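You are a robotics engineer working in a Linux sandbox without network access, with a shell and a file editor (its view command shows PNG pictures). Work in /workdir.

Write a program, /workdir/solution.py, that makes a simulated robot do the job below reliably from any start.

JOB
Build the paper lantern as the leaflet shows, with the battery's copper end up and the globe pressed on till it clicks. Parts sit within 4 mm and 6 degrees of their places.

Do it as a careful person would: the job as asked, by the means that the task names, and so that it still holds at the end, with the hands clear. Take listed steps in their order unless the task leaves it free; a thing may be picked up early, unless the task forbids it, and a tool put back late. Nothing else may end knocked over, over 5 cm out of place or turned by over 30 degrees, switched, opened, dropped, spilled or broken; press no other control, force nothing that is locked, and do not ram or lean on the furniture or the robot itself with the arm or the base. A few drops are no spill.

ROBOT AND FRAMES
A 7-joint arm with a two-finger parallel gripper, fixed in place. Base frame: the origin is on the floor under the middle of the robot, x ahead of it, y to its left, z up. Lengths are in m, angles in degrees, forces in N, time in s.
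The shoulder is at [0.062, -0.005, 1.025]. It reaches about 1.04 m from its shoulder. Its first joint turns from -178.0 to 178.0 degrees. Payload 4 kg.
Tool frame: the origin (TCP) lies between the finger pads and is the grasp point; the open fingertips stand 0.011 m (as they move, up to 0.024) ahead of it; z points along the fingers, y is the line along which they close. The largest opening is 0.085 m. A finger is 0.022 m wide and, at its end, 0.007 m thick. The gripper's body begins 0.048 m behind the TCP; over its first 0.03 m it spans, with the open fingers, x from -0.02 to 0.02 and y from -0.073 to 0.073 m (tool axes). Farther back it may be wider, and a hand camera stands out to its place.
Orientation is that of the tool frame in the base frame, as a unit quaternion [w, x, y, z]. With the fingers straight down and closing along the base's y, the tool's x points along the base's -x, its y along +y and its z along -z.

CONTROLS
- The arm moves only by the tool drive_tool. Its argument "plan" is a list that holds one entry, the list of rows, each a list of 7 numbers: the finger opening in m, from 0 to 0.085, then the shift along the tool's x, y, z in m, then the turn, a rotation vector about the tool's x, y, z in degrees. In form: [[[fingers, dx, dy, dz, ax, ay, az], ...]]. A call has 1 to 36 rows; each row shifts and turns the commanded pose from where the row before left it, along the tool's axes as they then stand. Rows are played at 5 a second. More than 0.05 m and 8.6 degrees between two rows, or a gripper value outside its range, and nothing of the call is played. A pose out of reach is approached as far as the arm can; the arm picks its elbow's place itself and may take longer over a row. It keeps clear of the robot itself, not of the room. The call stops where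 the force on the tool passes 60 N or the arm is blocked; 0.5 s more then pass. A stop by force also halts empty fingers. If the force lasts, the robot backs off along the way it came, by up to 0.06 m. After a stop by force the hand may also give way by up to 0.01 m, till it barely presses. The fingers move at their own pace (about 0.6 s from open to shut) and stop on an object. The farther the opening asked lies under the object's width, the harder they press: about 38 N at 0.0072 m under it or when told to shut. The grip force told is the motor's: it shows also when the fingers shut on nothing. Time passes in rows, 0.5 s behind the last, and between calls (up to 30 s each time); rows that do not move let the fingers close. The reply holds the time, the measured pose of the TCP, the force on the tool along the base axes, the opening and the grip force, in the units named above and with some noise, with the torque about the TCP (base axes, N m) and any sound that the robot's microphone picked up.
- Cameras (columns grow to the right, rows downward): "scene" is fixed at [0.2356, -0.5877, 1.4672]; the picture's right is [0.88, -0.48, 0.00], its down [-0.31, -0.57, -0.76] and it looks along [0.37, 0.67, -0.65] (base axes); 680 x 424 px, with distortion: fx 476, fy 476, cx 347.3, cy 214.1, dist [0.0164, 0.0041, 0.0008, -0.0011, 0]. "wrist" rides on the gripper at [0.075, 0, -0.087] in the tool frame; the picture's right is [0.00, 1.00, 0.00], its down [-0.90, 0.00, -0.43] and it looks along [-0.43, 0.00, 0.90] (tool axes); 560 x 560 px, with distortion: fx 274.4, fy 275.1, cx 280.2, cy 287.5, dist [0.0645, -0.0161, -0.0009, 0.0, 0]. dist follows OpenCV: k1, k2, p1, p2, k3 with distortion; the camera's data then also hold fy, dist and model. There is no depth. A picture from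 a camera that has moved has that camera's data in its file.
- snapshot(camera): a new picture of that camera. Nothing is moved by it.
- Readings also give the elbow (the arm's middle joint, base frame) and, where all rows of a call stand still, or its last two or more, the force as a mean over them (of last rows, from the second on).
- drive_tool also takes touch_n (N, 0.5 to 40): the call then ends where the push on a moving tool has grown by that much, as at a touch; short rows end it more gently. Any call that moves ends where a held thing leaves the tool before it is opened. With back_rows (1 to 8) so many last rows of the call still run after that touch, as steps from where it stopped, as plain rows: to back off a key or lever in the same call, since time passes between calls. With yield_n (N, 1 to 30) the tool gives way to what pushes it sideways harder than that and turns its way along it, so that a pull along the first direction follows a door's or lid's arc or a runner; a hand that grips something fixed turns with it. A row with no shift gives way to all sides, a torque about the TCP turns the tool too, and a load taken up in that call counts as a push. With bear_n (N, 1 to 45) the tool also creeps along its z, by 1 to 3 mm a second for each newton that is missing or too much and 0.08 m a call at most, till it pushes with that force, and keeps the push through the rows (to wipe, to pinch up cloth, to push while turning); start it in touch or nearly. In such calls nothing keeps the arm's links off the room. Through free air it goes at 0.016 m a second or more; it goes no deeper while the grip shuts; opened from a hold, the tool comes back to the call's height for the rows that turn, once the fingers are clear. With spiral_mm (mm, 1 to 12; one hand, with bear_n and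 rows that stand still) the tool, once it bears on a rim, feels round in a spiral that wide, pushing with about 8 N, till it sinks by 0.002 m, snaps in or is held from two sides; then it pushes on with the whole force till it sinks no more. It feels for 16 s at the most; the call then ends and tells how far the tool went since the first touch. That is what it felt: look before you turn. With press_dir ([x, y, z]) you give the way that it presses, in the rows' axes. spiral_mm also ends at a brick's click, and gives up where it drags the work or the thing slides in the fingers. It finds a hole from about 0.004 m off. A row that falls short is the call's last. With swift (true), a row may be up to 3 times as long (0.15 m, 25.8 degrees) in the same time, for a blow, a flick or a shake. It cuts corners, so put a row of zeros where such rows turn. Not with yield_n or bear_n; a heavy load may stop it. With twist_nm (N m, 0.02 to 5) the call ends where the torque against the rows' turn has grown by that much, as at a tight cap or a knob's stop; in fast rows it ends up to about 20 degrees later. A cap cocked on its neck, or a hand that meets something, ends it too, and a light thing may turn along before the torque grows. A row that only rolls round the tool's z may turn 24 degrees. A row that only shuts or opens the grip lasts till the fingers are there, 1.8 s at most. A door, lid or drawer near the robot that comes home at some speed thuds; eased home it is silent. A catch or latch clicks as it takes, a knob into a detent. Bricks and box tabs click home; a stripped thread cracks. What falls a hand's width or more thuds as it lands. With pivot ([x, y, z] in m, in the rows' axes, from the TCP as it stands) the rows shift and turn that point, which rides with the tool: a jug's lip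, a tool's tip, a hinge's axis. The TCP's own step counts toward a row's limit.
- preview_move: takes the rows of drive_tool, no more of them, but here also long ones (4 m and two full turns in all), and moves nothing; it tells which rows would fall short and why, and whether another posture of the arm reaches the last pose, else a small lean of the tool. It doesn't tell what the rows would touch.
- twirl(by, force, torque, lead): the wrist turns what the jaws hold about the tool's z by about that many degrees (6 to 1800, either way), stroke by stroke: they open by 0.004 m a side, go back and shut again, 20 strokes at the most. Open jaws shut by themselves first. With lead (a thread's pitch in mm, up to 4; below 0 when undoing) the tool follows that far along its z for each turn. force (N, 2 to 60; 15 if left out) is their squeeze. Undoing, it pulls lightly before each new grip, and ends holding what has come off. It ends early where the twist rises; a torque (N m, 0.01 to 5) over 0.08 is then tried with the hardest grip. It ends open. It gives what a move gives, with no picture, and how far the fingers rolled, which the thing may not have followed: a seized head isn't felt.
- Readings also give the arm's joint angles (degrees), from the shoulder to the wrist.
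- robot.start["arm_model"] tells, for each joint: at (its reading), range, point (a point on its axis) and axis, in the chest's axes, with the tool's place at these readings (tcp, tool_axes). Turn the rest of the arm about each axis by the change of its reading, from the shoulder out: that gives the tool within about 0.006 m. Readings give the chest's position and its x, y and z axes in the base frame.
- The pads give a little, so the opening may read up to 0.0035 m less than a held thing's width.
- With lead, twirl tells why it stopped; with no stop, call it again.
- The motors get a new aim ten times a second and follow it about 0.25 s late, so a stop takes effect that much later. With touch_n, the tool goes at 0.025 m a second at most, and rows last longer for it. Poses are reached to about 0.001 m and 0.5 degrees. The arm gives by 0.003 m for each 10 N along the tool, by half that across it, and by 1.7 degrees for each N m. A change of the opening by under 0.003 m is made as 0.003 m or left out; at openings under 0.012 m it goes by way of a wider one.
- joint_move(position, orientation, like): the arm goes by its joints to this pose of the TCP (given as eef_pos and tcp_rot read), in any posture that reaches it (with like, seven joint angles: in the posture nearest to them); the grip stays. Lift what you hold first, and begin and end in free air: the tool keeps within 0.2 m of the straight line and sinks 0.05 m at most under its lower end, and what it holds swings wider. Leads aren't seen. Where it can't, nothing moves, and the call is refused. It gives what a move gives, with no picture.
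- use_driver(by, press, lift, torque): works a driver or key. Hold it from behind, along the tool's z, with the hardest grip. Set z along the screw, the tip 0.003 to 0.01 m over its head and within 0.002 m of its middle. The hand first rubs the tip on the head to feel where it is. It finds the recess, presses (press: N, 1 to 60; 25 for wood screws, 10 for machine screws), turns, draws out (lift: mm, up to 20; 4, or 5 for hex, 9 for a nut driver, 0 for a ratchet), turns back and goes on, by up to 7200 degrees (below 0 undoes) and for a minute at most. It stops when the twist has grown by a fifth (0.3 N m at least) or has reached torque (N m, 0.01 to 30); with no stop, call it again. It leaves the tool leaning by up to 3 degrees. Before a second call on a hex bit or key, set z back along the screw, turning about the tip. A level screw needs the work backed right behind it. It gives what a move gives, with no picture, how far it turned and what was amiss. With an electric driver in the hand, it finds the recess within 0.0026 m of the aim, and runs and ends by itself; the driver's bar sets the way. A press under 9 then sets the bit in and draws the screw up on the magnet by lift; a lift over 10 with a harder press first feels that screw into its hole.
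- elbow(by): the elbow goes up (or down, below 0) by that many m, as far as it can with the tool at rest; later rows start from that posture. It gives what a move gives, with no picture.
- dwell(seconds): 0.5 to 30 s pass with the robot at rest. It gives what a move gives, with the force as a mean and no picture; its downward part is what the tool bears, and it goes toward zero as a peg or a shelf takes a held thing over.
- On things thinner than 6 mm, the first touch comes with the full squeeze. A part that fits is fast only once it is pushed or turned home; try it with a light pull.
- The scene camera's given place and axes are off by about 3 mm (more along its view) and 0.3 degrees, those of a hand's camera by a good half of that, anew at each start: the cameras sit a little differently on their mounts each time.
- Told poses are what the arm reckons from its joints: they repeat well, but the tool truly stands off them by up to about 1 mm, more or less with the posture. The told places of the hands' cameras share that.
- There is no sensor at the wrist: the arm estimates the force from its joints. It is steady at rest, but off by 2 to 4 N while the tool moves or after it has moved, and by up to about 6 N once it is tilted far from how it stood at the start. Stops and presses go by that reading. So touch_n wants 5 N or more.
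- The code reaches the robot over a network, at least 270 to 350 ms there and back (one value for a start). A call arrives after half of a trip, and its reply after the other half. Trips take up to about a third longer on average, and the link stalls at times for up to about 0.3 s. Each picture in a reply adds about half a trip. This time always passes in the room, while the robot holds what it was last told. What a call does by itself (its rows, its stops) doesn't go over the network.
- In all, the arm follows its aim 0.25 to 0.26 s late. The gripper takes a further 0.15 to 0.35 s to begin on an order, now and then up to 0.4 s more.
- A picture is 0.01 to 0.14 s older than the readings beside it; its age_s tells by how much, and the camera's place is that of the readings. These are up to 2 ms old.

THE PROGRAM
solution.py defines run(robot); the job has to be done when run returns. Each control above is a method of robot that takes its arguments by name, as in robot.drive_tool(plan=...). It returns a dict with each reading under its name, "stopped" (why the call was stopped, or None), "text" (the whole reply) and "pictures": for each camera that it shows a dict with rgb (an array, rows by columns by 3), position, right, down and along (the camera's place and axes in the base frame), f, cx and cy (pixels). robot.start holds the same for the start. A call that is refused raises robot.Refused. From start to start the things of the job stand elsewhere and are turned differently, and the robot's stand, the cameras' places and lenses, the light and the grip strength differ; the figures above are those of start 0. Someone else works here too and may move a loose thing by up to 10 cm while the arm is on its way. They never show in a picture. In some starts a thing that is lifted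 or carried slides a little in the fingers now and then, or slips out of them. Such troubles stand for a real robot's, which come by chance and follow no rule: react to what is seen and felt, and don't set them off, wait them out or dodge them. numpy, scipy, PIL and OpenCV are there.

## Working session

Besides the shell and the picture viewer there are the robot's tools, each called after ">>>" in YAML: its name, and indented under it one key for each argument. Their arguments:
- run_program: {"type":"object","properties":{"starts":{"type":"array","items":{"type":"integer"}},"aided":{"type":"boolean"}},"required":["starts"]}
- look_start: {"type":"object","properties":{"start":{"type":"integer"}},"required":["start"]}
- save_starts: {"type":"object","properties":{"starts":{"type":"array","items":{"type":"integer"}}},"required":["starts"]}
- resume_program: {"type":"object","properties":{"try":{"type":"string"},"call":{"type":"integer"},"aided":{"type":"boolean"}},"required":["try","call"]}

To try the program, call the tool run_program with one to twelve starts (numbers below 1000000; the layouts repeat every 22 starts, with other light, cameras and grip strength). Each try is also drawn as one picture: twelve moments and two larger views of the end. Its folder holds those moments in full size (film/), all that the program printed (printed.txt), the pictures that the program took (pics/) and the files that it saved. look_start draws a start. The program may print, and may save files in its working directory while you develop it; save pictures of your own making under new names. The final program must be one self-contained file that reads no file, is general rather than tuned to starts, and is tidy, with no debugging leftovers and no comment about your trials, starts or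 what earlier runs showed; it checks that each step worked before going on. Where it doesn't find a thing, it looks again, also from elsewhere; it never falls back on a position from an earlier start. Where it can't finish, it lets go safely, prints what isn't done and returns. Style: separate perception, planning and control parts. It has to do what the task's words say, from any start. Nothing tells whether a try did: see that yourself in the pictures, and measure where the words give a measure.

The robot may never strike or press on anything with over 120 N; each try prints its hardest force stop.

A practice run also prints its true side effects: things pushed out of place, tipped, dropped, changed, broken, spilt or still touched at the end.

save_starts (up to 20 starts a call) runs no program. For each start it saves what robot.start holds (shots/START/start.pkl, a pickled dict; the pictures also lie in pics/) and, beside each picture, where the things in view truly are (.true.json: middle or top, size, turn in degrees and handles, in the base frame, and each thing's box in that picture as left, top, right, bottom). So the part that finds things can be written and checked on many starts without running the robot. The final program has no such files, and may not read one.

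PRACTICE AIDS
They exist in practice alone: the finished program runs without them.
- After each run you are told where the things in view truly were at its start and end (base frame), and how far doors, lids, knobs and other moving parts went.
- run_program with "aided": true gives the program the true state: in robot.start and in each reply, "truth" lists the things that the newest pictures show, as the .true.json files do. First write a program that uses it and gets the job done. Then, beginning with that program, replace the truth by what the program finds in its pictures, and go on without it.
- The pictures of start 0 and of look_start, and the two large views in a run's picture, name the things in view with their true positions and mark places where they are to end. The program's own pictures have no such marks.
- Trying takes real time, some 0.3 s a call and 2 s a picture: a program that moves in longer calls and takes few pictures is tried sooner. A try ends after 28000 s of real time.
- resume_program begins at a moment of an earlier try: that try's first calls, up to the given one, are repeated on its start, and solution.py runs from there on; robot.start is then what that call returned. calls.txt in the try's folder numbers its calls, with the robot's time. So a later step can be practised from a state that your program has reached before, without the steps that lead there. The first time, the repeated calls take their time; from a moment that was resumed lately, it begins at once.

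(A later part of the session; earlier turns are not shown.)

>>> run_program:
  starts: [22,23,24,25,26,27,28,29,30,31,32]
  aided: true

```text
start 22: the program ran to its end; ended at 35 s after 15 calls; force stops 0; side effects: none; picture: runs/007_start22/film.png
truly, at the start (base frame, m): lantern base middle [0.677, 0.039, 0.753], turned -171.0 degrees; lamp holder middle [0.749, 0.217, 0.765], turned 1.0 degrees; battery middle [0.636, -0.119, 0.765], turned -127.0 degrees; grooved post middle [0.519, 0.292, 0.821], turned 89.0 degrees; paper panel middle [0.644, 0.323, 0.811], turned -8.0 degrees; grooved post middle [0.518, 0.248, 0.821], turned 179.0 degrees; paper panel middle [0.639, 0.286, 0.811], turned -8.0 degrees; grooved post middle [0.517, 0.204, 0.821], turned 89.0 degrees; paper panel middle [0.632, 0.236, 0.811], turned -8.0 degrees; grooved post middle [0.516, 0.16, 0.821], turned 179.0 degrees; paper panel middle [0.626, 0.192, 0.811], turned -8.0 degrees; top frame middle [0.702, -0.24, 0.75], turned -81.0 degrees; lantern lid middle [0.539, -0.174, 0.755], turned 4.0 degrees; lamp globe middle [0.503, 0.052, 0.763], turned -146.0 degrees; pink conditioner bottle middle [0.53, -0.395, 0.798], turned -96.0 degrees; blue shampoo bottle middle [0.615, -0.44, 0.798], turned -85.0 degrees
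truly, at the end (base frame, m): lantern base middle [0.677, 0.039, 0.753], turned -171.0 degrees; lamp holder middle [0.749, 0.217, 0.765], turned 1.0 degrees; battery middle [0.636, -0.119, 0.765], turned -127.0 degrees; grooved post middle [0.519, 0.292, 0.821], turned 89.0 degrees; paper panel middle [0.644, 0.323, 0.811], turned -8.0 degrees; grooved post middle [0.518, 0.248, 0.821], turned 179.0 degrees; paper panel middle [0.639, 0.286, 0.811], turned -8.0 degrees; grooved post middle [0.517, 0.204, 0.821], turned 89.0 degrees; paper panel middle [0.632, 0.236, 0.811], turned -8.0 degrees; grooved post middle [0.516, 0.16, 0.821], turned 179.0 degrees; paper panel middle [0.626, 0.192, 0.811], turned -8.0 degrees; top frame middle [0.702, -0.24, 0.75], turned -81.0 degrees; lantern lid middle [0.539, -0.174, 0.755], turned 4.0 degrees; lamp globe middle [0.503, 0.052, 0.763], turned -146.0 degrees; panel stand middle [0.636, 0.261, 0.753], turned -98.0 degrees; post stand middle [0.518, 0.226, 0.754], turned -91.0 degrees
ov [-21.2  13.4   0.4  83.1  -2.   68.6   7.2] [-21.  14.   0.  83.  -2.  69.   7.] [2.000e-04 2.115e-01] None
ov [  2.4  16.3 -10.3  79.4   5.1  69.9  -8.2] [10. 16.  0. 80.  1. 69. -5.] [0.0004 0.2937] None
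ov [ 25.8  23.2 -19.5  70.7  11.3  72.8 -15. ] [38. 22.  0. 71.  2. 72. -8.] [0.0008 0.1895] None
cal [ -8.   44.3 -35.7  57.   33.   80.6 116.1] [  7.  40.   0.  58.   8.  76. 130.] [0.0005 0.2344] None
cal [-11.2  43.2 -23.9  59.    9.2  73.6  45.9] [-0. 41.  0. 60. -8. 74. 56.] [0.0003 0.082 ] None
cal [ 19.8  34.6  12.3  80.3  14.4  49.1 -54.8] [ 13.  35.   0.  80.  24.  51. -62.] [0.0004 0.2161] None
cal [  10.    42.7   21.2   65.6  -23.9   69.3 -118.6] [  -0.   42.    0.   65.   -8.   66. -128.] [0.0004 0.1659] None

start 23: the program ran to its end; ended at 34 s after 15 calls; force stops 0; side effects: none; picture: runs/007_start23/film.png
truly, at the start (base frame, m): lantern base middle [0.681, 0.0, 0.753], turned -90.0 degrees; lamp holder middle [0.554, -0.195, 0.765], turned -16.0 degrees; battery middle [0.526, 0.021, 0.765], turned -16.0 degrees; grooved post middle [0.457, 0.256, 0.821], turned 98.0 degrees; paper panel middle [0.665, 0.278, 0.811], turned -3.0 degrees; grooved post middle [0.463, 0.213, 0.821], turned -172.0 degrees; paper panel middle [0.663, 0.241, 0.811], turned -3.0 degrees; grooved post middle [0.469, 0.169, 0.821], turned 98.0 degrees; paper panel middle [0.661, 0.19, 0.811], turned -3.0 degrees; grooved post middle [0.475, 0.125, 0.821], turned -172.0 degrees; paper panel middle [0.659, 0.146, 0.811], turned -3.0 degrees; top frame middle [0.712, -0.301, 0.75], turned 7.0 degrees; lantern lid middle [0.479, -0.322, 0.755], turned -173.0 degrees; lamp globe middle [0.49, -0.066, 0.763], turned -38.0 degrees; post stand middle [0.466, 0.191, 0.754], turned -82.0 degrees; panel stand middle [0.662, 0.215, 0.753], turned -93.0 degrees
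truly, at the end (base frame, m): lantern base middle [0.681, 0.0, 0.753], turned -90.0 degrees; lamp holder middle [0.554, -0.195, 0.765], turned -16.0 degrees; battery middle [0.526, 0.021, 0.765], turned -16.0 degrees; grooved post middle [0.457, 0.256, 0.821], turned 98.0 degrees; paper panel middle [0.665, 0.278, 0.811], turned -3.0 degrees; grooved post middle [0.463, 0.213, 0.821], turned -172.0 degrees; paper panel middle [0.663, 0.241, 0.811], turned -3.0 degrees; grooved post middle [0.469, 0.169, 0.821], turned 98.0 degrees; paper panel middle [0.661, 0.19, 0.811], turned -3.0 degrees; grooved post middle [0.475, 0.125, 0.821], turned -172.0 degrees; paper panel middle [0.659, 0.146, 0.811], turned -3.0 degrees; top frame middle [0.712, -0.301, 0.75], turned 7.0 degrees; lantern lid middle [0.479, -0.322, 0.755], turned -173.0 degrees; lamp globe middle [0.49, -0.066, 0.763], turned -38.0 degrees; panel stand middle [0.662, 0.215, 0.753], turned -93.0 degrees; lantern leaflet middle [0.955, -0.081, 0.873], turned -93.0 degrees
ov [-19.5  13.4   2.8  83.   -2.8  68.8   7.6] [-21.  14.   0.  83.  -2.  69.   7.] [0.0004 0.2252] None
ov [ 3.7 16.  -8.3 79.9  4.1 69.3 -7.1] [10. 16.  0. 80.  1. 69. -5.] [0.0006 0.2194] None
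ov [ 25.6  23.3 -19.8  70.5  11.6  73.  -14.9] [38. 22.  0. 71.  2. 72. -8.] [0.0002 0.1611] None
cal [-11.   44.3 -34.8  56.5  32.8  80.6 116.3] [  4.  40.   0.  57.   8.  76. 130.] [0.0005 0.2968] None
cal [-14.5  43.6 -23.3  58.    8.6  74.1  46.1] [-4. 41.  0. 59. -8. 74. 56.] [0.0003 0.211 ] None
cal [ 17.3  34.9  14.1  80.   13.4  48.9 -54.2] [  9.  35.   0.  79.  24.  51. -62.] [0.0004 0.3204] None
cal [   6.2   42.9   21.    65.2  -24.    69.3 -118.7] [  -4.   42.    0.   65.   -8.   67. -128.] [0.0007 0.2971] None

start 24: the program ran to its end; ended at 35 s after 15 calls; force stops 0; side effects: none; picture: runs/007_start24/film.png
truly, at the start (base frame, m): lantern base middle [0.685, -0.054, 0.753], turned -143.0 degrees; lamp holder middle [0.528, -0.192, 0.765], turned 167.0 degrees; battery middle [0.505, -0.078, 0.765], turned 59.0 degrees; grooved post middle [0.454, 0.261, 0.821], turned 92.0 degrees; paper panel middle [0.582, 0.261, 0.811], turned 10.0 degrees; grooved post middle [0.456, 0.217, 0.821], turned -178.0 degrees; paper panel middle [0.589, 0.224, 0.811], turned 10.0 degrees; grooved post middle [0.458, 0.173, 0.821], turned 92.0 degrees; paper panel middle [0.597, 0.174, 0.811], turned 10.0 degrees; grooved post middle [0.46, 0.129, 0.821], turned -178.0 degrees; paper panel middle [0.604, 0.131, 0.811], turned 10.0 degrees; top frame middle [0.72, -0.298, 0.75], turned -117.0 degrees; lantern lid middle [0.5, -0.312, 0.755], turned 21.0 degrees; lamp globe middle [0.485, 0.037, 0.763], turned 166.0 degrees; panel stand middle [0.593, 0.199, 0.753], turned -80.0 degrees; post stand middle [0.457, 0.195, 0.754], turned -88.0 degrees
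truly, at the end (base frame, m): lantern base middle [0.685, -0.054, 0.753], turned -143.0 degrees; lamp holder middle [0.528, -0.192, 0.765], turned 167.0 degrees; battery middle [0.505, -0.078, 0.765], turned 59.0 degrees; grooved post middle [0.454, 0.261, 0.821], turned 92.0 degrees; paper panel middle [0.582, 0.261, 0.811], turned 10.0 degrees; grooved post middle [0.456, 0.217, 0.821], turned -178.0 degrees; paper panel middle [0.589, 0.224, 0.811], turned 10.0 degrees; grooved post middle [0.458, 0.173, 0.821], turned 92.0 degrees; paper panel middle [0.597, 0.174, 0.811], turned 10.0 degrees; grooved post middle [0.46, 0.129, 0.821], turned -178.0 degrees; paper panel middle [0.604, 0.131, 0.811], turned 10.0 degrees; top frame middle [0.72, -0.298, 0.75], turned -117.0 degrees; lantern lid middle [0.5, -0.312, 0.755], turned 21.0 degrees; lamp globe middle [0.485, 0.037, 0.763], turned 166.0 degrees; lantern leaflet middle [0.953, 0.019, 0.873], turned -91.0 degrees; panel stand middle [0.593, 0.199, 0.753], turned -80.0 degrees
ov [-20.5  13.5   1.4  83.   -2.3  68.7   7.3] [-21.  14.   0.  83.  -2.  69.   7.] [0.0003 0.1513] None
ov [ 3.  16.2 -9.5 79.5  4.9 69.8 -7.8] [10. 16.  0. 80.  1. 69. -5.] [0.0004 0.3244] None
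ov [ 26.3  23.2 -18.8  70.5  11.1  73.  -14.7] [38. 22.  0. 71.  2. 72. -8.] [0.0005 0.1191] None
cal [-15.4  45.4 -34.5  54.3  32.8  81.5 117. ] [ -1.  41.   0.  55.   8.  77. 130.] [0.0005 0.1206] None
cal [-19.5  45.  -25.1  55.8  10.7  75.5  45. ] [-9. 42.  0. 57. -8. 75. 56.] [0.0006 0.2068] None
cal [ 10.9  35.7  11.9  78.3  14.6  50.  -54.9] [  4.  36.   0.  78.  24.  52. -62.] [0.0002 0.1469] None
cal [   0.3   43.8   19.2   63.1  -22.3   70.  -120. ] [  -9.   43.    0.   63.   -8.   68. -129.] [0.0005 0.2361] None

start 25: the program ran to its end; ended at 34 s after 15 calls; force stops 0; side effects: none; picture: runs/007_start25/film.png
truly, at the start (base frame, m): lantern base middle [0.741, 0.011, 0.753], turned 165.0 degrees; lamp holder middle [0.56, 0.107, 0.765], turned 136.0 degrees; battery middle [0.592, -0.115, 0.765], turned -160.0 degrees; grooved post middle [0.597, 0.321, 0.821], turned 99.0 degrees; paper panel middle [0.734, 0.328, 0.811], turned -3.0 degrees; grooved post middle [0.604, 0.277, 0.821], turned -171.0 degrees; paper panel middle [0.732, 0.29, 0.811], turned -3.0 degrees; grooved post middle [0.611, 0.234, 0.821], turned 99.0 degrees; paper panel middle [0.73, 0.24, 0.811], turned -3.0 degrees; grooved post middle [0.618, 0.19, 0.821], turned -171.0 degrees; paper panel middle [0.727, 0.196, 0.811], turned -3.0 degrees; top frame middle [0.712, -0.265, 0.75], turned -15.0 degrees; lantern lid middle [0.539, -0.257, 0.755], turned 173.0 degrees; lamp globe middle [0.578, 0.026, 0.763], turned 55.0 degrees; post stand middle [0.608, 0.255, 0.754], turned -81.0 degrees
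truly, at the end (base frame, m): lantern base middle [0.741, 0.011, 0.753], turned 165.0 degrees; lamp holder middle [0.56, 0.107, 0.765], turned 136.0 degrees; battery middle [0.592, -0.115, 0.765], turned -160.0 degrees; grooved post middle [0.597, 0.321, 0.821], turned 99.0 degrees; paper panel middle [0.734, 0.328, 0.811], turned -3.0 degrees; grooved post middle [0.604, 0.277, 0.821], turned -171.0 degrees; paper panel middle [0.732, 0.29, 0.811], turned -3.0 degrees; grooved post middle [0.611, 0.234, 0.821], turned 99.0 degrees; paper panel middle [0.73, 0.24, 0.811], turned -3.0 degrees; grooved post middle [0.618, 0.19, 0.821], turned -171.0 degrees; paper panel middle [0.727, 0.196, 0.811], turned -3.0 degrees; top frame middle [0.712, -0.265, 0.75], turned -15.0 degrees; lantern lid middle [0.539, -0.257, 0.755], turned 173.0 degrees; lamp globe middle [0.578, 0.026, 0.763], turned 55.0 degrees; lantern leaflet middle [0.999, 0.086, 0.873], turned -99.0 degrees; panel stand middle [0.731, 0.265, 0.753], turned -93.0 degrees
ov [-21.7  13.7  -0.2  82.6  -1.7  69.    7.1] [-21.  14.   0.  83.  -2.  69.   7.] [0.0003 0.2254] None
ov [  1.8  16.2 -10.9  79.7   5.1  69.5  -8.1] [10. 16.  0. 80.  1. 69. -5.] [0.0006 0.1614] None
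ov [ 25.6  23.5 -20.   70.3  11.8  73.1 -15.2] [38. 22.  0. 71.  2. 72. -8.] [0.0005 0.1191] None
cal [ -3.6  54.5 -30.7  33.6  33.   90.1 123.5] [  4.  52.   0.  35.   7.  87. 132.] [0.0006 0.1155] None
cal [-10.3  54.9 -27.9  35.9  15.6  85.5  45.5] [-3. 52.  0. 37. -8. 85. 54.] [0.0005 0.221 ] None
cal [ 11.   42.7   4.1  64.5  18.4  56.6 -55.4] [  9.  43.   0.  64.  22.  58. -58.] [0.0009 0.3837] None
cal [   1.2   51.9   10.7   45.5  -16.5   77.  -126.3] [  -2.   52.    0.   45.   -8.   76. -130.] [0.0003 0.1555] None

start 26: the program ran to its end; ended at 34 s after 15 calls; force stops 0; side effects: none; picture: runs/007_start26/film.png
truly, at the start (base frame, m): lantern base middle [0.601, 0.1, 0.753], turned -92.0 degrees; lamp holder middle [0.428, 0.179, 0.765], turned -102.0 degrees; battery middle [0.484, 0.115, 0.765], turned 145.0 degrees; grooved post middle [0.415, 0.378, 0.821], turned 82.0 degrees; paper panel middle [0.542, 0.381, 0.811], turned -3.0 degrees; grooved post middle [0.409, 0.334, 0.821], turned 172.0 degrees; paper panel middle [0.54, 0.343, 0.811], turned -3.0 degrees; grooved post middle [0.403, 0.29, 0.821], turned 82.0 degrees; paper panel middle [0.537, 0.293, 0.811], turned -3.0 degrees; grooved post middle [0.397, 0.247, 0.821], turned 172.0 degrees; paper panel middle [0.534, 0.249, 0.811], turned -3.0 degrees; top frame middle [0.595, -0.081, 0.75], turned 92.0 degrees; lantern lid middle [0.431, -0.136, 0.755], turned 99.0 degrees; lamp globe middle [0.408, 0.023, 0.763], turned 153.0 degrees; pink conditioner bottle middle [0.43, -0.345, 0.798], turned -96.0 degrees; blue shampoo bottle middle [0.515, -0.39, 0.798], turned -85.0 degrees
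truly, at the end (base frame, m): lantern base middle [0.601, 0.1, 0.753], turned -92.0 degrees; lamp holder middle [0.428, 0.179, 0.765], turned -102.0 degrees; battery middle [0.484, 0.115, 0.765], turned 145.0 degrees; grooved post middle [0.415, 0.378, 0.821], turned 82.0 degrees; paper panel middle [0.542, 0.381, 0.811], turned -3.0 degrees; grooved post middle [0.409, 0.334, 0.821], turned 172.0 degrees; paper panel middle [0.54, 0.343, 0.811], turned -3.0 degrees; grooved post middle [0.403, 0.29, 0.821], turned 82.0 degrees; paper panel middle [0.537, 0.293, 0.811], turned -3.0 degrees; grooved post middle [0.397, 0.247, 0.821], turned 172.0 degrees; paper panel middle [0.534, 0.249, 0.811], turned -3.0 degrees; top frame middle [0.595, -0.081, 0.75], turned 92.0 degrees; lantern lid middle [0.431, -0.136, 0.755], turned 99.0 degrees; lamp globe middle [0.408, 0.023, 0.763], turned 153.0 degrees; lantern leaflet middle [0.84, -0.028, 0.873], turned -97.0 degrees; panel stand middle [0.538, 0.318, 0.753], turned -93.0 degrees
ov [-19.   13.4   3.5  83.   -3.3  68.7   8.1] [-21.  13.   0.  83.  -2.  69.   7.] [3.000e-04 3.974e-01] None
ov [  2.1  16.2 -10.7  79.7   5.2  69.6  -8.4] [10. 16.  0. 80.  1. 69. -5.] [0.0006 0.2785] None
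ov [ 25.8  23.5 -19.8  70.2  11.7  73.3 -15.1] [38. 22.  0. 71.  2. 72. -8.] [0.0003 0.2516] None
cal [ -6.9  35.6 -39.5  74.4  32.   73.9 111.2] [ 15.  30.   0.  76.   8.  68. 128.] [0.0007 0.2525] None
cal [ -8.5  33.8 -25.1  76.4   6.9  65.8  45.9] [ 6. 31.  0. 77. -9. 66. 58.] [0.0005 0.2675] None
cal [ 29.7  26.6  12.8  94.5  18.7  44.2 -60.2] [ 21.  26.   0.  94.  27.  46. -67.] [0.0005 0.2307] None
cal [  18.4   33.7   20.5   82.4  -22.1   61.5 -116.6] [   6.   33.    0.   82.   -9.   59. -127.] [0.0005 0.3169] None

start 27: the program ran to its end; ended at 34 s after 15 calls; force stops 0; side effects: none; picture: runs/007_start27/film.png
truly, at the start (base frame, m): lantern base middle [0.698, 0.193, 0.753], turned -15.0 degrees; lamp holder middle [0.743, 0.03, 0.765], turned -143.0 degrees; battery middle [0.569, 0.273, 0.765], turned 48.0 degrees; grooved post middle [0.455, 0.425, 0.821], turned 106.0 degrees; paper panel middle [0.642, 0.472, 0.811], turned -7.0 degrees; grooved post middle [0.467, 0.383, 0.821], turned -164.0 degrees; paper panel middle [0.637, 0.435, 0.811], turned -7.0 degrees; grooved post middle [0.48, 0.34, 0.821], turned 106.0 degrees; paper panel middle [0.631, 0.385, 0.811], turned -7.0 degrees; grooved post middle [0.492, 0.298, 0.821], turned -164.0 degrees; paper panel middle [0.625, 0.342, 0.811], turned -7.0 degrees; top frame middle [0.739, -0.119, 0.75], turned -172.0 degrees; lantern lid middle [0.565, -0.05, 0.755], turned 89.0 degrees; lamp globe middle [0.543, 0.125, 0.763], turned -28.0 degrees; pink conditioner bottle middle [0.48, -0.245, 0.798], turned -96.0 degrees; blue shampoo bottle middle [0.565, -0.29, 0.798], turned -85.0 degrees
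truly, at the end (base frame, m): lantern base middle [0.698, 0.193, 0.753], turned -15.0 degrees; lamp holder middle [0.743, 0.03, 0.765], turned -143.0 degrees; battery middle [0.569, 0.273, 0.765], turned 48.0 degrees; grooved post middle [0.455, 0.425, 0.821], turned 106.0 degrees; paper panel middle [0.642, 0.472, 0.811], turned -7.0 degrees; grooved post middle [0.467, 0.383, 0.821], turned -164.0 degrees; paper panel middle [0.637, 0.435, 0.811], turned -7.0 degrees; grooved post middle [0.48, 0.34, 0.821], turned 106.0 degrees; paper panel middle [0.631, 0.385, 0.811], turned -7.0 degrees; grooved post middle [0.492, 0.298, 0.821], turned -164.0 degrees; paper panel middle [0.625, 0.342, 0.811], turned -7.0 degrees; top frame middle [0.739, -0.119, 0.75], turned -172.0 degrees; lantern lid middle [0.565, -0.05, 0.755], turned 89.0 degrees; lamp globe middle [0.543, 0.125, 0.763], turned -28.0 degrees; lantern leaflet middle [0.963, 0.202, 0.873], turned -84.0 degrees; panel stand middle [0.634, 0.41, 0.753], turned -97.0 degrees
ov [-20.5  13.3   1.3  83.2  -2.1  68.4   7.3] [-21.  13.   0.  83.  -2.  69.   7.] [0.0004 0.3178] None
ov [ 2.8 16.2 -9.6 79.7  4.8 69.5 -7.8] [10. 16.  0. 80.  1. 69. -5.] [0.0003 0.1005] None
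ov [ 26.4  23.3 -18.8  70.3  11.3  73.1 -14.9] [38. 22.  0. 71.  2. 72. -8.] [0.0004 0.2772] None
cal [  9.5  52.3 -35.7  40.4  36.2  87.8 120.2] [ 20.  48.   0.  41.   8.  84. 131.] [0.0007 0.0862] None
cal [  3.6  52.5 -29.8  41.9  16.   82.6  44.4] [13. 49.  0. 43. -8. 82. 55.] [0.0008 0.3533] None
cal [ 26.8  40.7   3.2  68.5  20.1  55.  -57.3] [ 25.  41.   0.  68.  22.  56. -59.] [0.0005 0.3474] None
cal [  17.3   49.5   10.4   50.5  -16.3   74.6 -125.7] [  13.   49.    0.   50.   -8.   74. -130.] [0.0005 0.0996] None

start 28: the program ran to its end; ended at 35 s after 15 calls; force stops 0; side effects: none; picture: runs/007_start28/film.png
truly, at the start (base frame, m): lantern base middle [0.703, -0.061, 0.753], turned 76.0 degrees; lamp holder middle [0.787, 0.086, 0.765], turned -106.0 degrees; battery middle [0.514, -0.031, 0.765], turned 64.0 degrees; grooved post middle [0.535, 0.25, 0.821], turned 77.0 degrees; paper panel middle [0.661, 0.271, 0.811], turned 6.0 degrees; grooved post middle [0.525, 0.207, 0.821], turned 167.0 degrees; paper panel middle [0.665, 0.233, 0.811], turned 6.0 degrees; grooved post middle [0.515, 0.164, 0.821], turned 77.0 degrees; paper panel middle [0.67, 0.183, 0.811], turned 6.0 degrees; grooved post middle [0.506, 0.121, 0.821], turned 167.0 degrees; paper panel middle [0.674, 0.14, 0.811], turned 6.0 degrees; top frame middle [0.718, -0.327, 0.75], turned -142.0 degrees; lantern lid middle [0.52, -0.142, 0.755], turned 179.0 degrees; lamp globe middle [0.55, 0.04, 0.763], turned -15.0 degrees; pink conditioner bottle middle [0.53, -0.445, 0.798], turned -96.0 degrees; green body soap bottle middle [0.525, -0.54, 0.798], turned -82.0 degrees
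truly, at the end (base frame, m): lantern base middle [0.703, -0.061, 0.753], turned 76.0 degrees; lamp holder middle [0.787, 0.086, 0.765], turned -106.0 degrees; battery middle [0.514, -0.031, 0.765], turned 64.0 degrees; grooved post middle [0.535, 0.25, 0.821], turned 77.0 degrees; paper panel middle [0.661, 0.271, 0.811], turned 6.0 degrees; grooved post middle [0.525, 0.207, 0.821], turned 167.0 degrees; paper panel middle [0.665, 0.233, 0.811], turned 6.0 degrees; grooved post middle [0.515, 0.164, 0.821], turned 77.0 degrees; paper panel middle [0.67, 0.183, 0.811], turned 6.0 degrees; grooved post middle [0.506, 0.121, 0.821], turned 167.0 degrees; paper panel middle [0.674, 0.14, 0.811], turned 6.0 degrees; top frame middle [0.718, -0.327, 0.75], turned -142.0 degrees; lantern lid middle [0.52, -0.142, 0.755], turned 179.0 degrees; lamp globe middle [0.55, 0.04, 0.763], turned -15.0 degrees; lantern leaflet middle [0.991, -0.107, 0.873], turned -96.0 degrees; panel stand middle [0.667, 0.208, 0.753], turned -84.0 degrees
ov [-22.   13.4  -0.4  82.9  -2.   68.8   6.8] [-21.  14.   0.  83.  -2.  69.   7.] [0.0008 0.4736] None
ov [  1.8  16.2 -11.1  79.6   5.2  69.7  -8.1] [10. 16.  0. 80.  1. 69. -5.] [0.0006 0.1053] None
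ov [ 25.5  23.1 -20.1  70.9  11.8  72.7 -15.1] [38. 22.  0. 71.  2. 72. -8.] [0.0005 0.1563] None
cal [-13.9  48.2 -33.1  48.1  32.9  84.  118.8] [ -2.  45.   0.  49.   8.  80. 131.] [0.0002 0.165 ] None
cal [-19.3  47.8 -25.7  50.4  11.5  77.8  45.4] [-9. 46.  0. 51. -8. 78. 55.] [2.000e-04 2.455e-01] None
cal [  8.3  38.    9.3  73.8  15.9  52.  -55.3] [  3.  38.   0.  73.  23.  54. -60.] [0.0006 0.2844] None
cal [  -1.6   46.5   17.4   57.5  -21.5   72.3 -121.6] [  -9.   46.    0.   57.   -8.   70. -129.] [0.0003 0.1073] None

start 29: the program ran to its end; ended at 34 s after 15 calls; force stops 0; side effects: none; picture: runs/007_start29/film.png
truly, at the start (base frame, m): lantern base middle [0.734, -0.009, 0.753], turned -74.0 degrees; lamp holder middle [0.552, 0.075, 0.765], turned -14.0 degrees; battery middle [0.517, -0.012, 0.765], turned -145.0 degrees; grooved post middle [0.595, 0.322, 0.821], turned 78.0 degrees; paper panel middle [0.743, 0.269, 0.811], turned 10.0 degrees; grooved post middle [0.586, 0.279, 0.821], turned 168.0 degrees; paper panel middle [0.75, 0.232, 0.811], turned 10.0 degrees; grooved post middle [0.576, 0.236, 0.821], turned 78.0 degrees; paper panel middle [0.759, 0.182, 0.811], turned 10.0 degrees; grooved post middle [0.567, 0.193, 0.821], turned 168.0 degrees; paper panel middle [0.766, 0.139, 0.811], turned 10.0 degrees; top frame middle [0.752, -0.214, 0.75], turned -89.0 degrees; lantern lid middle [0.559, -0.186, 0.755], turned -10.0 degrees; lamp globe middle [0.594, -0.054, 0.763], turned 22.0 degrees; post stand middle [0.581, 0.258, 0.754], turned -102.0 degrees; panel stand middle [0.754, 0.207, 0.753], turned -80.0 degrees
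truly, at the end (base frame, m): lantern base middle [0.734, -0.009, 0.753], turned -74.0 degrees; lamp holder middle [0.552, 0.075, 0.765], turned -14.0 degrees; battery middle [0.517, -0.012, 0.765], turned -145.0 degrees; grooved post middle [0.595, 0.322, 0.821], turned 78.0 degrees; paper panel middle [0.743, 0.269, 0.811], turned 10.0 degrees; grooved post middle [0.586, 0.279, 0.821], turned 168.0 degrees; paper panel middle [0.75, 0.232, 0.811], turned 10.0 degrees; grooved post middle [0.576, 0.236, 0.821], turned 78.0 degrees; paper panel middle [0.759, 0.182, 0.811], turned 10.0 degrees; grooved post middle [0.567, 0.193, 0.821], turned 168.0 degrees; paper panel middle [0.766, 0.139, 0.811], turned 10.0 degrees; top frame middle [0.752, -0.214, 0.75], turned -89.0 degrees; lantern lid middle [0.559, -0.186, 0.755], turned -10.0 degrees; lamp globe middle [0.594, -0.054, 0.763], turned 22.0 degrees; lantern leaflet middle [0.979, -0.003, 0.873], turned -80.0 degrees; panel stand middle [0.754, 0.207, 0.753], turned -80.0 degrees
ov [-21.8  13.5  -0.5  82.9  -1.4  68.5   6.6] [-21.  14.   0.  83.  -2.  69.   7.] [0.0007 0.2431] None
ov [  1.8  16.3 -11.2  79.4   5.4  69.9  -8.6] [10. 16.  0. 80.  1. 69. -5.] [0.0007 0.3178] None
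ov [ 25.4  23.4 -20.3  70.4  11.9  73.  -15.2] [38. 22.  0. 71.  2. 72. -8.] [0.0006 0.1191] None
cal [ -6.   53.  -30.9  37.1  32.9  88.6 122. ] [  3.  50.   0.  38.   7.  85. 131.] [0.0004 0.3471] None
cal [-12.4  53.2 -26.7  39.2  14.   83.8  45.6] [-4. 51.  0. 40. -8. 83. 54.] [0.0005 0.212 ] None
cal [ 10.4  41.7   6.1  66.4  16.8  55.6 -54.6] [  8.  42.   0.  66.  22.  57. -58.] [0.0009 0.3017] None
cal [   0.6   51.1   13.2   47.3  -18.4   76.8 -125.1] [  -4.   51.    0.   48.   -8.   75. -130.] [0.0009 0.3276] None

start 30: the program ran to its end; ended at 34 s after 15 calls; force stops 0; side effects: none; picture: runs/007_start30/film.png
truly, at the start (base frame, m): lantern base middle [0.669, 0.153, 0.753], turned -1.0 degrees; lamp holder middle [0.5, 0.145, 0.765], turned 152.0 degrees; battery middle [0.579, 0.033, 0.765], turned -175.0 degrees; grooved post middle [0.502, 0.379, 0.821], turned 75.0 degrees; paper panel middle [0.692, 0.427, 0.811], turned -5.0 degrees; grooved post middle [0.491, 0.337, 0.821], turned 165.0 degrees; paper panel middle [0.689, 0.39, 0.811], turned -5.0 degrees; grooved post middle [0.48, 0.294, 0.821], turned 75.0 degrees; paper panel middle [0.684, 0.339, 0.811], turned -5.0 degrees; grooved post middle [0.469, 0.252, 0.821], turned 165.0 degrees; paper panel middle [0.681, 0.296, 0.811], turned -5.0 degrees; top frame middle [0.766, -0.143, 0.75], turned 76.0 degrees; lantern lid middle [0.587, -0.142, 0.755], turned 22.0 degrees; lamp globe middle [0.474, -0.02, 0.763], turned 33.0 degrees; pink conditioner bottle middle [0.48, -0.295, 0.798], turned -96.0 degrees; blue shampoo bottle middle [0.565, -0.34, 0.798], turned -85.0 degrees
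truly, at the end (base frame, m): lantern base middle [0.669, 0.153, 0.753], turned -1.0 degrees; lamp holder middle [0.5, 0.145, 0.765], turned 152.0 degrees; battery middle [0.579, 0.033, 0.765], turned -175.0 degrees; grooved post middle [0.502, 0.379, 0.821], turned 75.0 degrees; paper panel middle [0.692, 0.427, 0.811], turned -5.0 degrees; grooved post middle [0.491, 0.337, 0.821], turned 165.0 degrees; paper panel middle [0.689, 0.39, 0.811], turned -5.0 degrees; grooved post middle [0.48, 0.294, 0.821], turned 75.0 degrees; paper panel middle [0.684, 0.339, 0.811], turned -5.0 degrees; grooved post middle [0.469, 0.252, 0.821], turned 165.0 degrees; paper panel middle [0.681, 0.296, 0.811], turned -5.0 degrees; top frame middle [0.766, -0.143, 0.75], turned 76.0 degrees; lantern lid middle [0.587, -0.142, 0.755], turned 22.0 degrees; lamp globe middle [0.474, -0.02, 0.763], turned 33.0 degrees; lantern leaflet middle [0.931, 0.18, 0.873], turned -91.0 degrees; panel stand middle [0.686, 0.365, 0.753], turned -95.0 degrees
ov [-21.8  13.4  -0.4  83.1  -1.7  68.4   6.7] [-21.  14.   0.  83.  -2.  69.   7.] [0.0006 0.3   ] None
ov [  2.   16.3 -11.1  79.5   5.5  69.8  -8.6] [10. 16.  0. 80.  1. 69. -5.] [0.0008 0.248 ] None
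ov [ 25.4  23.4 -20.2  70.5  11.7  73.  -15.2] [38. 22.  0. 71.  2. 72. -8.] [0.0004 0.1895] None
cal [  3.3  46.  -36.3  53.9  34.5  82.2 116.3] [ 18.  41.   0.  55.   8.  77. 130.] [0.0006 0.2382] None
cal [ -1.3  45.1 -27.   56.2  12.1  75.1  44.5] [10. 43.  0. 57. -8. 75. 56.] [0.0004 0.327 ] None
cal [ 28.8  35.8   9.9  78.   16.2  50.4 -56.1] [ 23.  36.   0.  78.  24.  52. -62.] [0.0003 0.146 ] None
cal [  18.3   43.7   16.7   62.8  -20.4   69.7 -121.1] [  10.   43.    0.   63.   -8.   68. -129.] [3.000e-04 3.227e-01] None

start 31: the program ran to its end; ended at 34 s after 15 calls; force stops 0; side effects: none; picture: runs/007_start31/film.png
truly, at the start (base frame, m): lantern base middle [0.642, 0.128, 0.753], turned 164.0 degrees; lamp holder middle [0.452, 0.065, 0.765], turned 7.0 degrees; battery middle [0.38, 0.046, 0.765], turned 12.0 degrees; grooved post middle [0.411, 0.423, 0.821], turned 87.0 degrees; paper panel middle [0.544, 0.43, 0.811], turned 3.0 degrees; grooved post middle [0.409, 0.379, 0.821], turned 177.0 degrees; paper panel middle [0.546, 0.393, 0.811], turned 3.0 degrees; grooved post middle [0.406, 0.335, 0.821], turned 87.0 degrees; paper panel middle [0.548, 0.342, 0.811], turned 3.0 degrees; grooved post middle [0.404, 0.291, 0.821], turned 177.0 degrees; paper panel middle [0.55, 0.298, 0.811], turned 3.0 degrees; top frame middle [0.646, -0.073, 0.75], turned -93.0 degrees; lantern lid middle [0.447, -0.187, 0.755], turned -7.0 degrees; lamp globe middle [0.477, 0.165, 0.763], turned -140.0 degrees; pink conditioner bottle middle [0.43, -0.295, 0.798], turned -96.0 degrees; blue shampoo bottle middle [0.515, -0.34, 0.798], turned -85.0 degrees
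truly, at the end (base frame, m): lantern base middle [0.642, 0.128, 0.753], turned 164.0 degrees; lamp holder middle [0.452, 0.065, 0.765], turned 7.0 degrees; battery middle [0.38, 0.046, 0.765], turned 12.0 degrees; grooved post middle [0.411, 0.423, 0.821], turned 87.0 degrees; paper panel middle [0.544, 0.43, 0.811], turned 3.0 degrees; grooved post middle [0.409, 0.379, 0.821], turned 177.0 degrees; paper panel middle [0.546, 0.393, 0.811], turned 3.0 degrees; grooved post middle [0.406, 0.335, 0.821], turned 87.0 degrees; paper panel middle [0.548, 0.342, 0.811], turned 3.0 degrees; grooved post middle [0.404, 0.291, 0.821], turned 177.0 degrees; paper panel middle [0.55, 0.298, 0.811], turned 3.0 degrees; top frame middle [0.646, -0.073, 0.75], turned -93.0 degrees; lantern lid middle [0.447, -0.187, 0.755], turned -7.0 degrees; lamp globe middle [0.477, 0.165, 0.763], turned -140.0 degrees; lantern leaflet middle [0.879, 0.021, 0.873], turned -83.0 degrees; panel stand middle [0.547, 0.368, 0.753], turned -87.0 degrees
ov [-20.   13.4   1.9  83.1  -2.2  68.6   7.6] [-21.  13.   0.  83.  -2.  69.   7.] [0.0005 0.3621] None
ov [ 3.3 16.2 -9.  79.5  4.6 69.8 -7.8] [10. 16.  0. 80.  1. 69. -5.] [2.000e-04 2.343e-01] None
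ov [ 26.6  23.  -18.4  70.8  11.   72.5 -14.6] [38. 22.  0. 71.  2. 72. -8.] [0.0005 0.2511] None
cal [ -1.5  41.4 -37.7  63.4  33.3  78.2 113.8] [ 16.  36.   0.  64.   8.  73. 129.] [0.0007 0.1687] None
cal [ -4.7  40.6 -26.3  64.6   9.9  71.4  44.8] [ 8. 38.  0. 66. -9. 71. 57.] [0.0007 0.3608] None
cal [ 29.3  31.9  11.7  85.4  16.8  47.1 -57.7] [ 22.  32.   0.  85.  25.  49. -64.] [0.0005 0.2729] None
cal [  19.3   39.3   20.6   72.1  -23.1   65.9 -117.7] [   8.   39.    0.   71.   -8.   64. -128.] [0.0005 0.1841] None

start 32: the program ran to its end; ended at 33 s after 15 calls; force stops 0; side effects: none; picture: runs/007_start32/film.png
truly, at the start (base frame, m): lantern base middle [0.742, 0.022, 0.753], turned -1.0 degrees; lamp holder middle [0.621, 0.102, 0.765], turned 175.0 degrees; battery middle [0.599, 0.019, 0.765], turned 158.0 degrees; grooved post middle [0.521, 0.303, 0.821], turned 82.0 degrees; paper panel middle [0.643, 0.307, 0.811], turned 3.0 degrees; grooved post middle [0.514, 0.259, 0.821], turned 172.0 degrees; paper panel middle [0.645, 0.269, 0.811], turned 3.0 degrees; grooved post middle [0.508, 0.216, 0.821], turned 82.0 degrees; paper panel middle [0.647, 0.219, 0.811], turned 3.0 degrees; grooved post middle [0.502, 0.172, 0.821], turned 172.0 degrees; paper panel middle [0.65, 0.175, 0.811], turned 3.0 degrees; top frame middle [0.783, -0.216, 0.75], turned -156.0 degrees; lantern lid middle [0.558, -0.122, 0.755], turned -49.0 degrees; lamp globe middle [0.798, 0.198, 0.763], turned 132.0 degrees; post stand middle [0.511, 0.237, 0.754], turned -98.0 degrees
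truly, at the end (base frame, m): lantern base middle [0.742, 0.022, 0.753], turned -1.0 degrees; lamp holder middle [0.621, 0.102, 0.765], turned 175.0 degrees; battery middle [0.599, 0.019, 0.765], turned 158.0 degrees; grooved post middle [0.521, 0.303, 0.821], turned 82.0 degrees; paper panel middle [0.643, 0.307, 0.811], turned 3.0 degrees; grooved post middle [0.514, 0.259, 0.821], turned 172.0 degrees; paper panel middle [0.645, 0.269, 0.811], turned 3.0 degrees; grooved post middle [0.508, 0.216, 0.821], turned 82.0 degrees; paper panel middle [0.647, 0.219, 0.811], turned 3.0 degrees; grooved post middle [0.502, 0.172, 0.821], turned 172.0 degrees; paper panel middle [0.65, 0.175, 0.811], turned 3.0 degrees; top frame middle [0.783, -0.216, 0.75], turned -156.0 degrees; lantern lid middle [0.558, -0.122, 0.755], turned -49.0 degrees; lamp globe middle [0.798, 0.198, 0.763], turned 132.0 degrees; lantern leaflet middle [1.008, 0.087, 0.873], turned -88.0 degrees; panel stand middle [0.646, 0.244, 0.753], turned -87.0 degrees
ov [-20.7  13.5   1.   82.8  -2.1  68.8   7.4] [-21.  13.   0.  83.  -2.  69.   7.] [0.0004 0.2254] None
ov [ 2.8 16.3 -9.7 79.4  4.9 69.8 -8. ] [10. 16.  0. 80.  1. 69. -5.] [0.0004 0.2343] None
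ov [ 26.1  23.2 -19.   70.6  11.1  72.8 -14.7] [38. 22.  0. 71.  2. 72. -8.] [0.0006 0.0689] None
cal [ -3.1  54.4 -31.7  34.2  33.8  89.6 123.2] [  5.  52.   0.  34.   7.  87. 132.] [0.001  0.2334] None
cal [ -9.6  55.  -28.6  35.9  16.1  85.4  45.3] [-2. 53.  0. 36. -8. 85. 54.] [0.0006 0.1521] None
cal [ 12.3  42.9   5.1  64.3  17.5  56.6 -54.9] [ 10.  43.   0.  64.  22.  58. -58.] [0.0003 0.1803] None
cal [   1.7   52.2    9.9   44.8  -16.    77.3 -126.7] [  -2.   52.    0.   44.   -8.   77. -130.] [0.0005 0.2819] None
```

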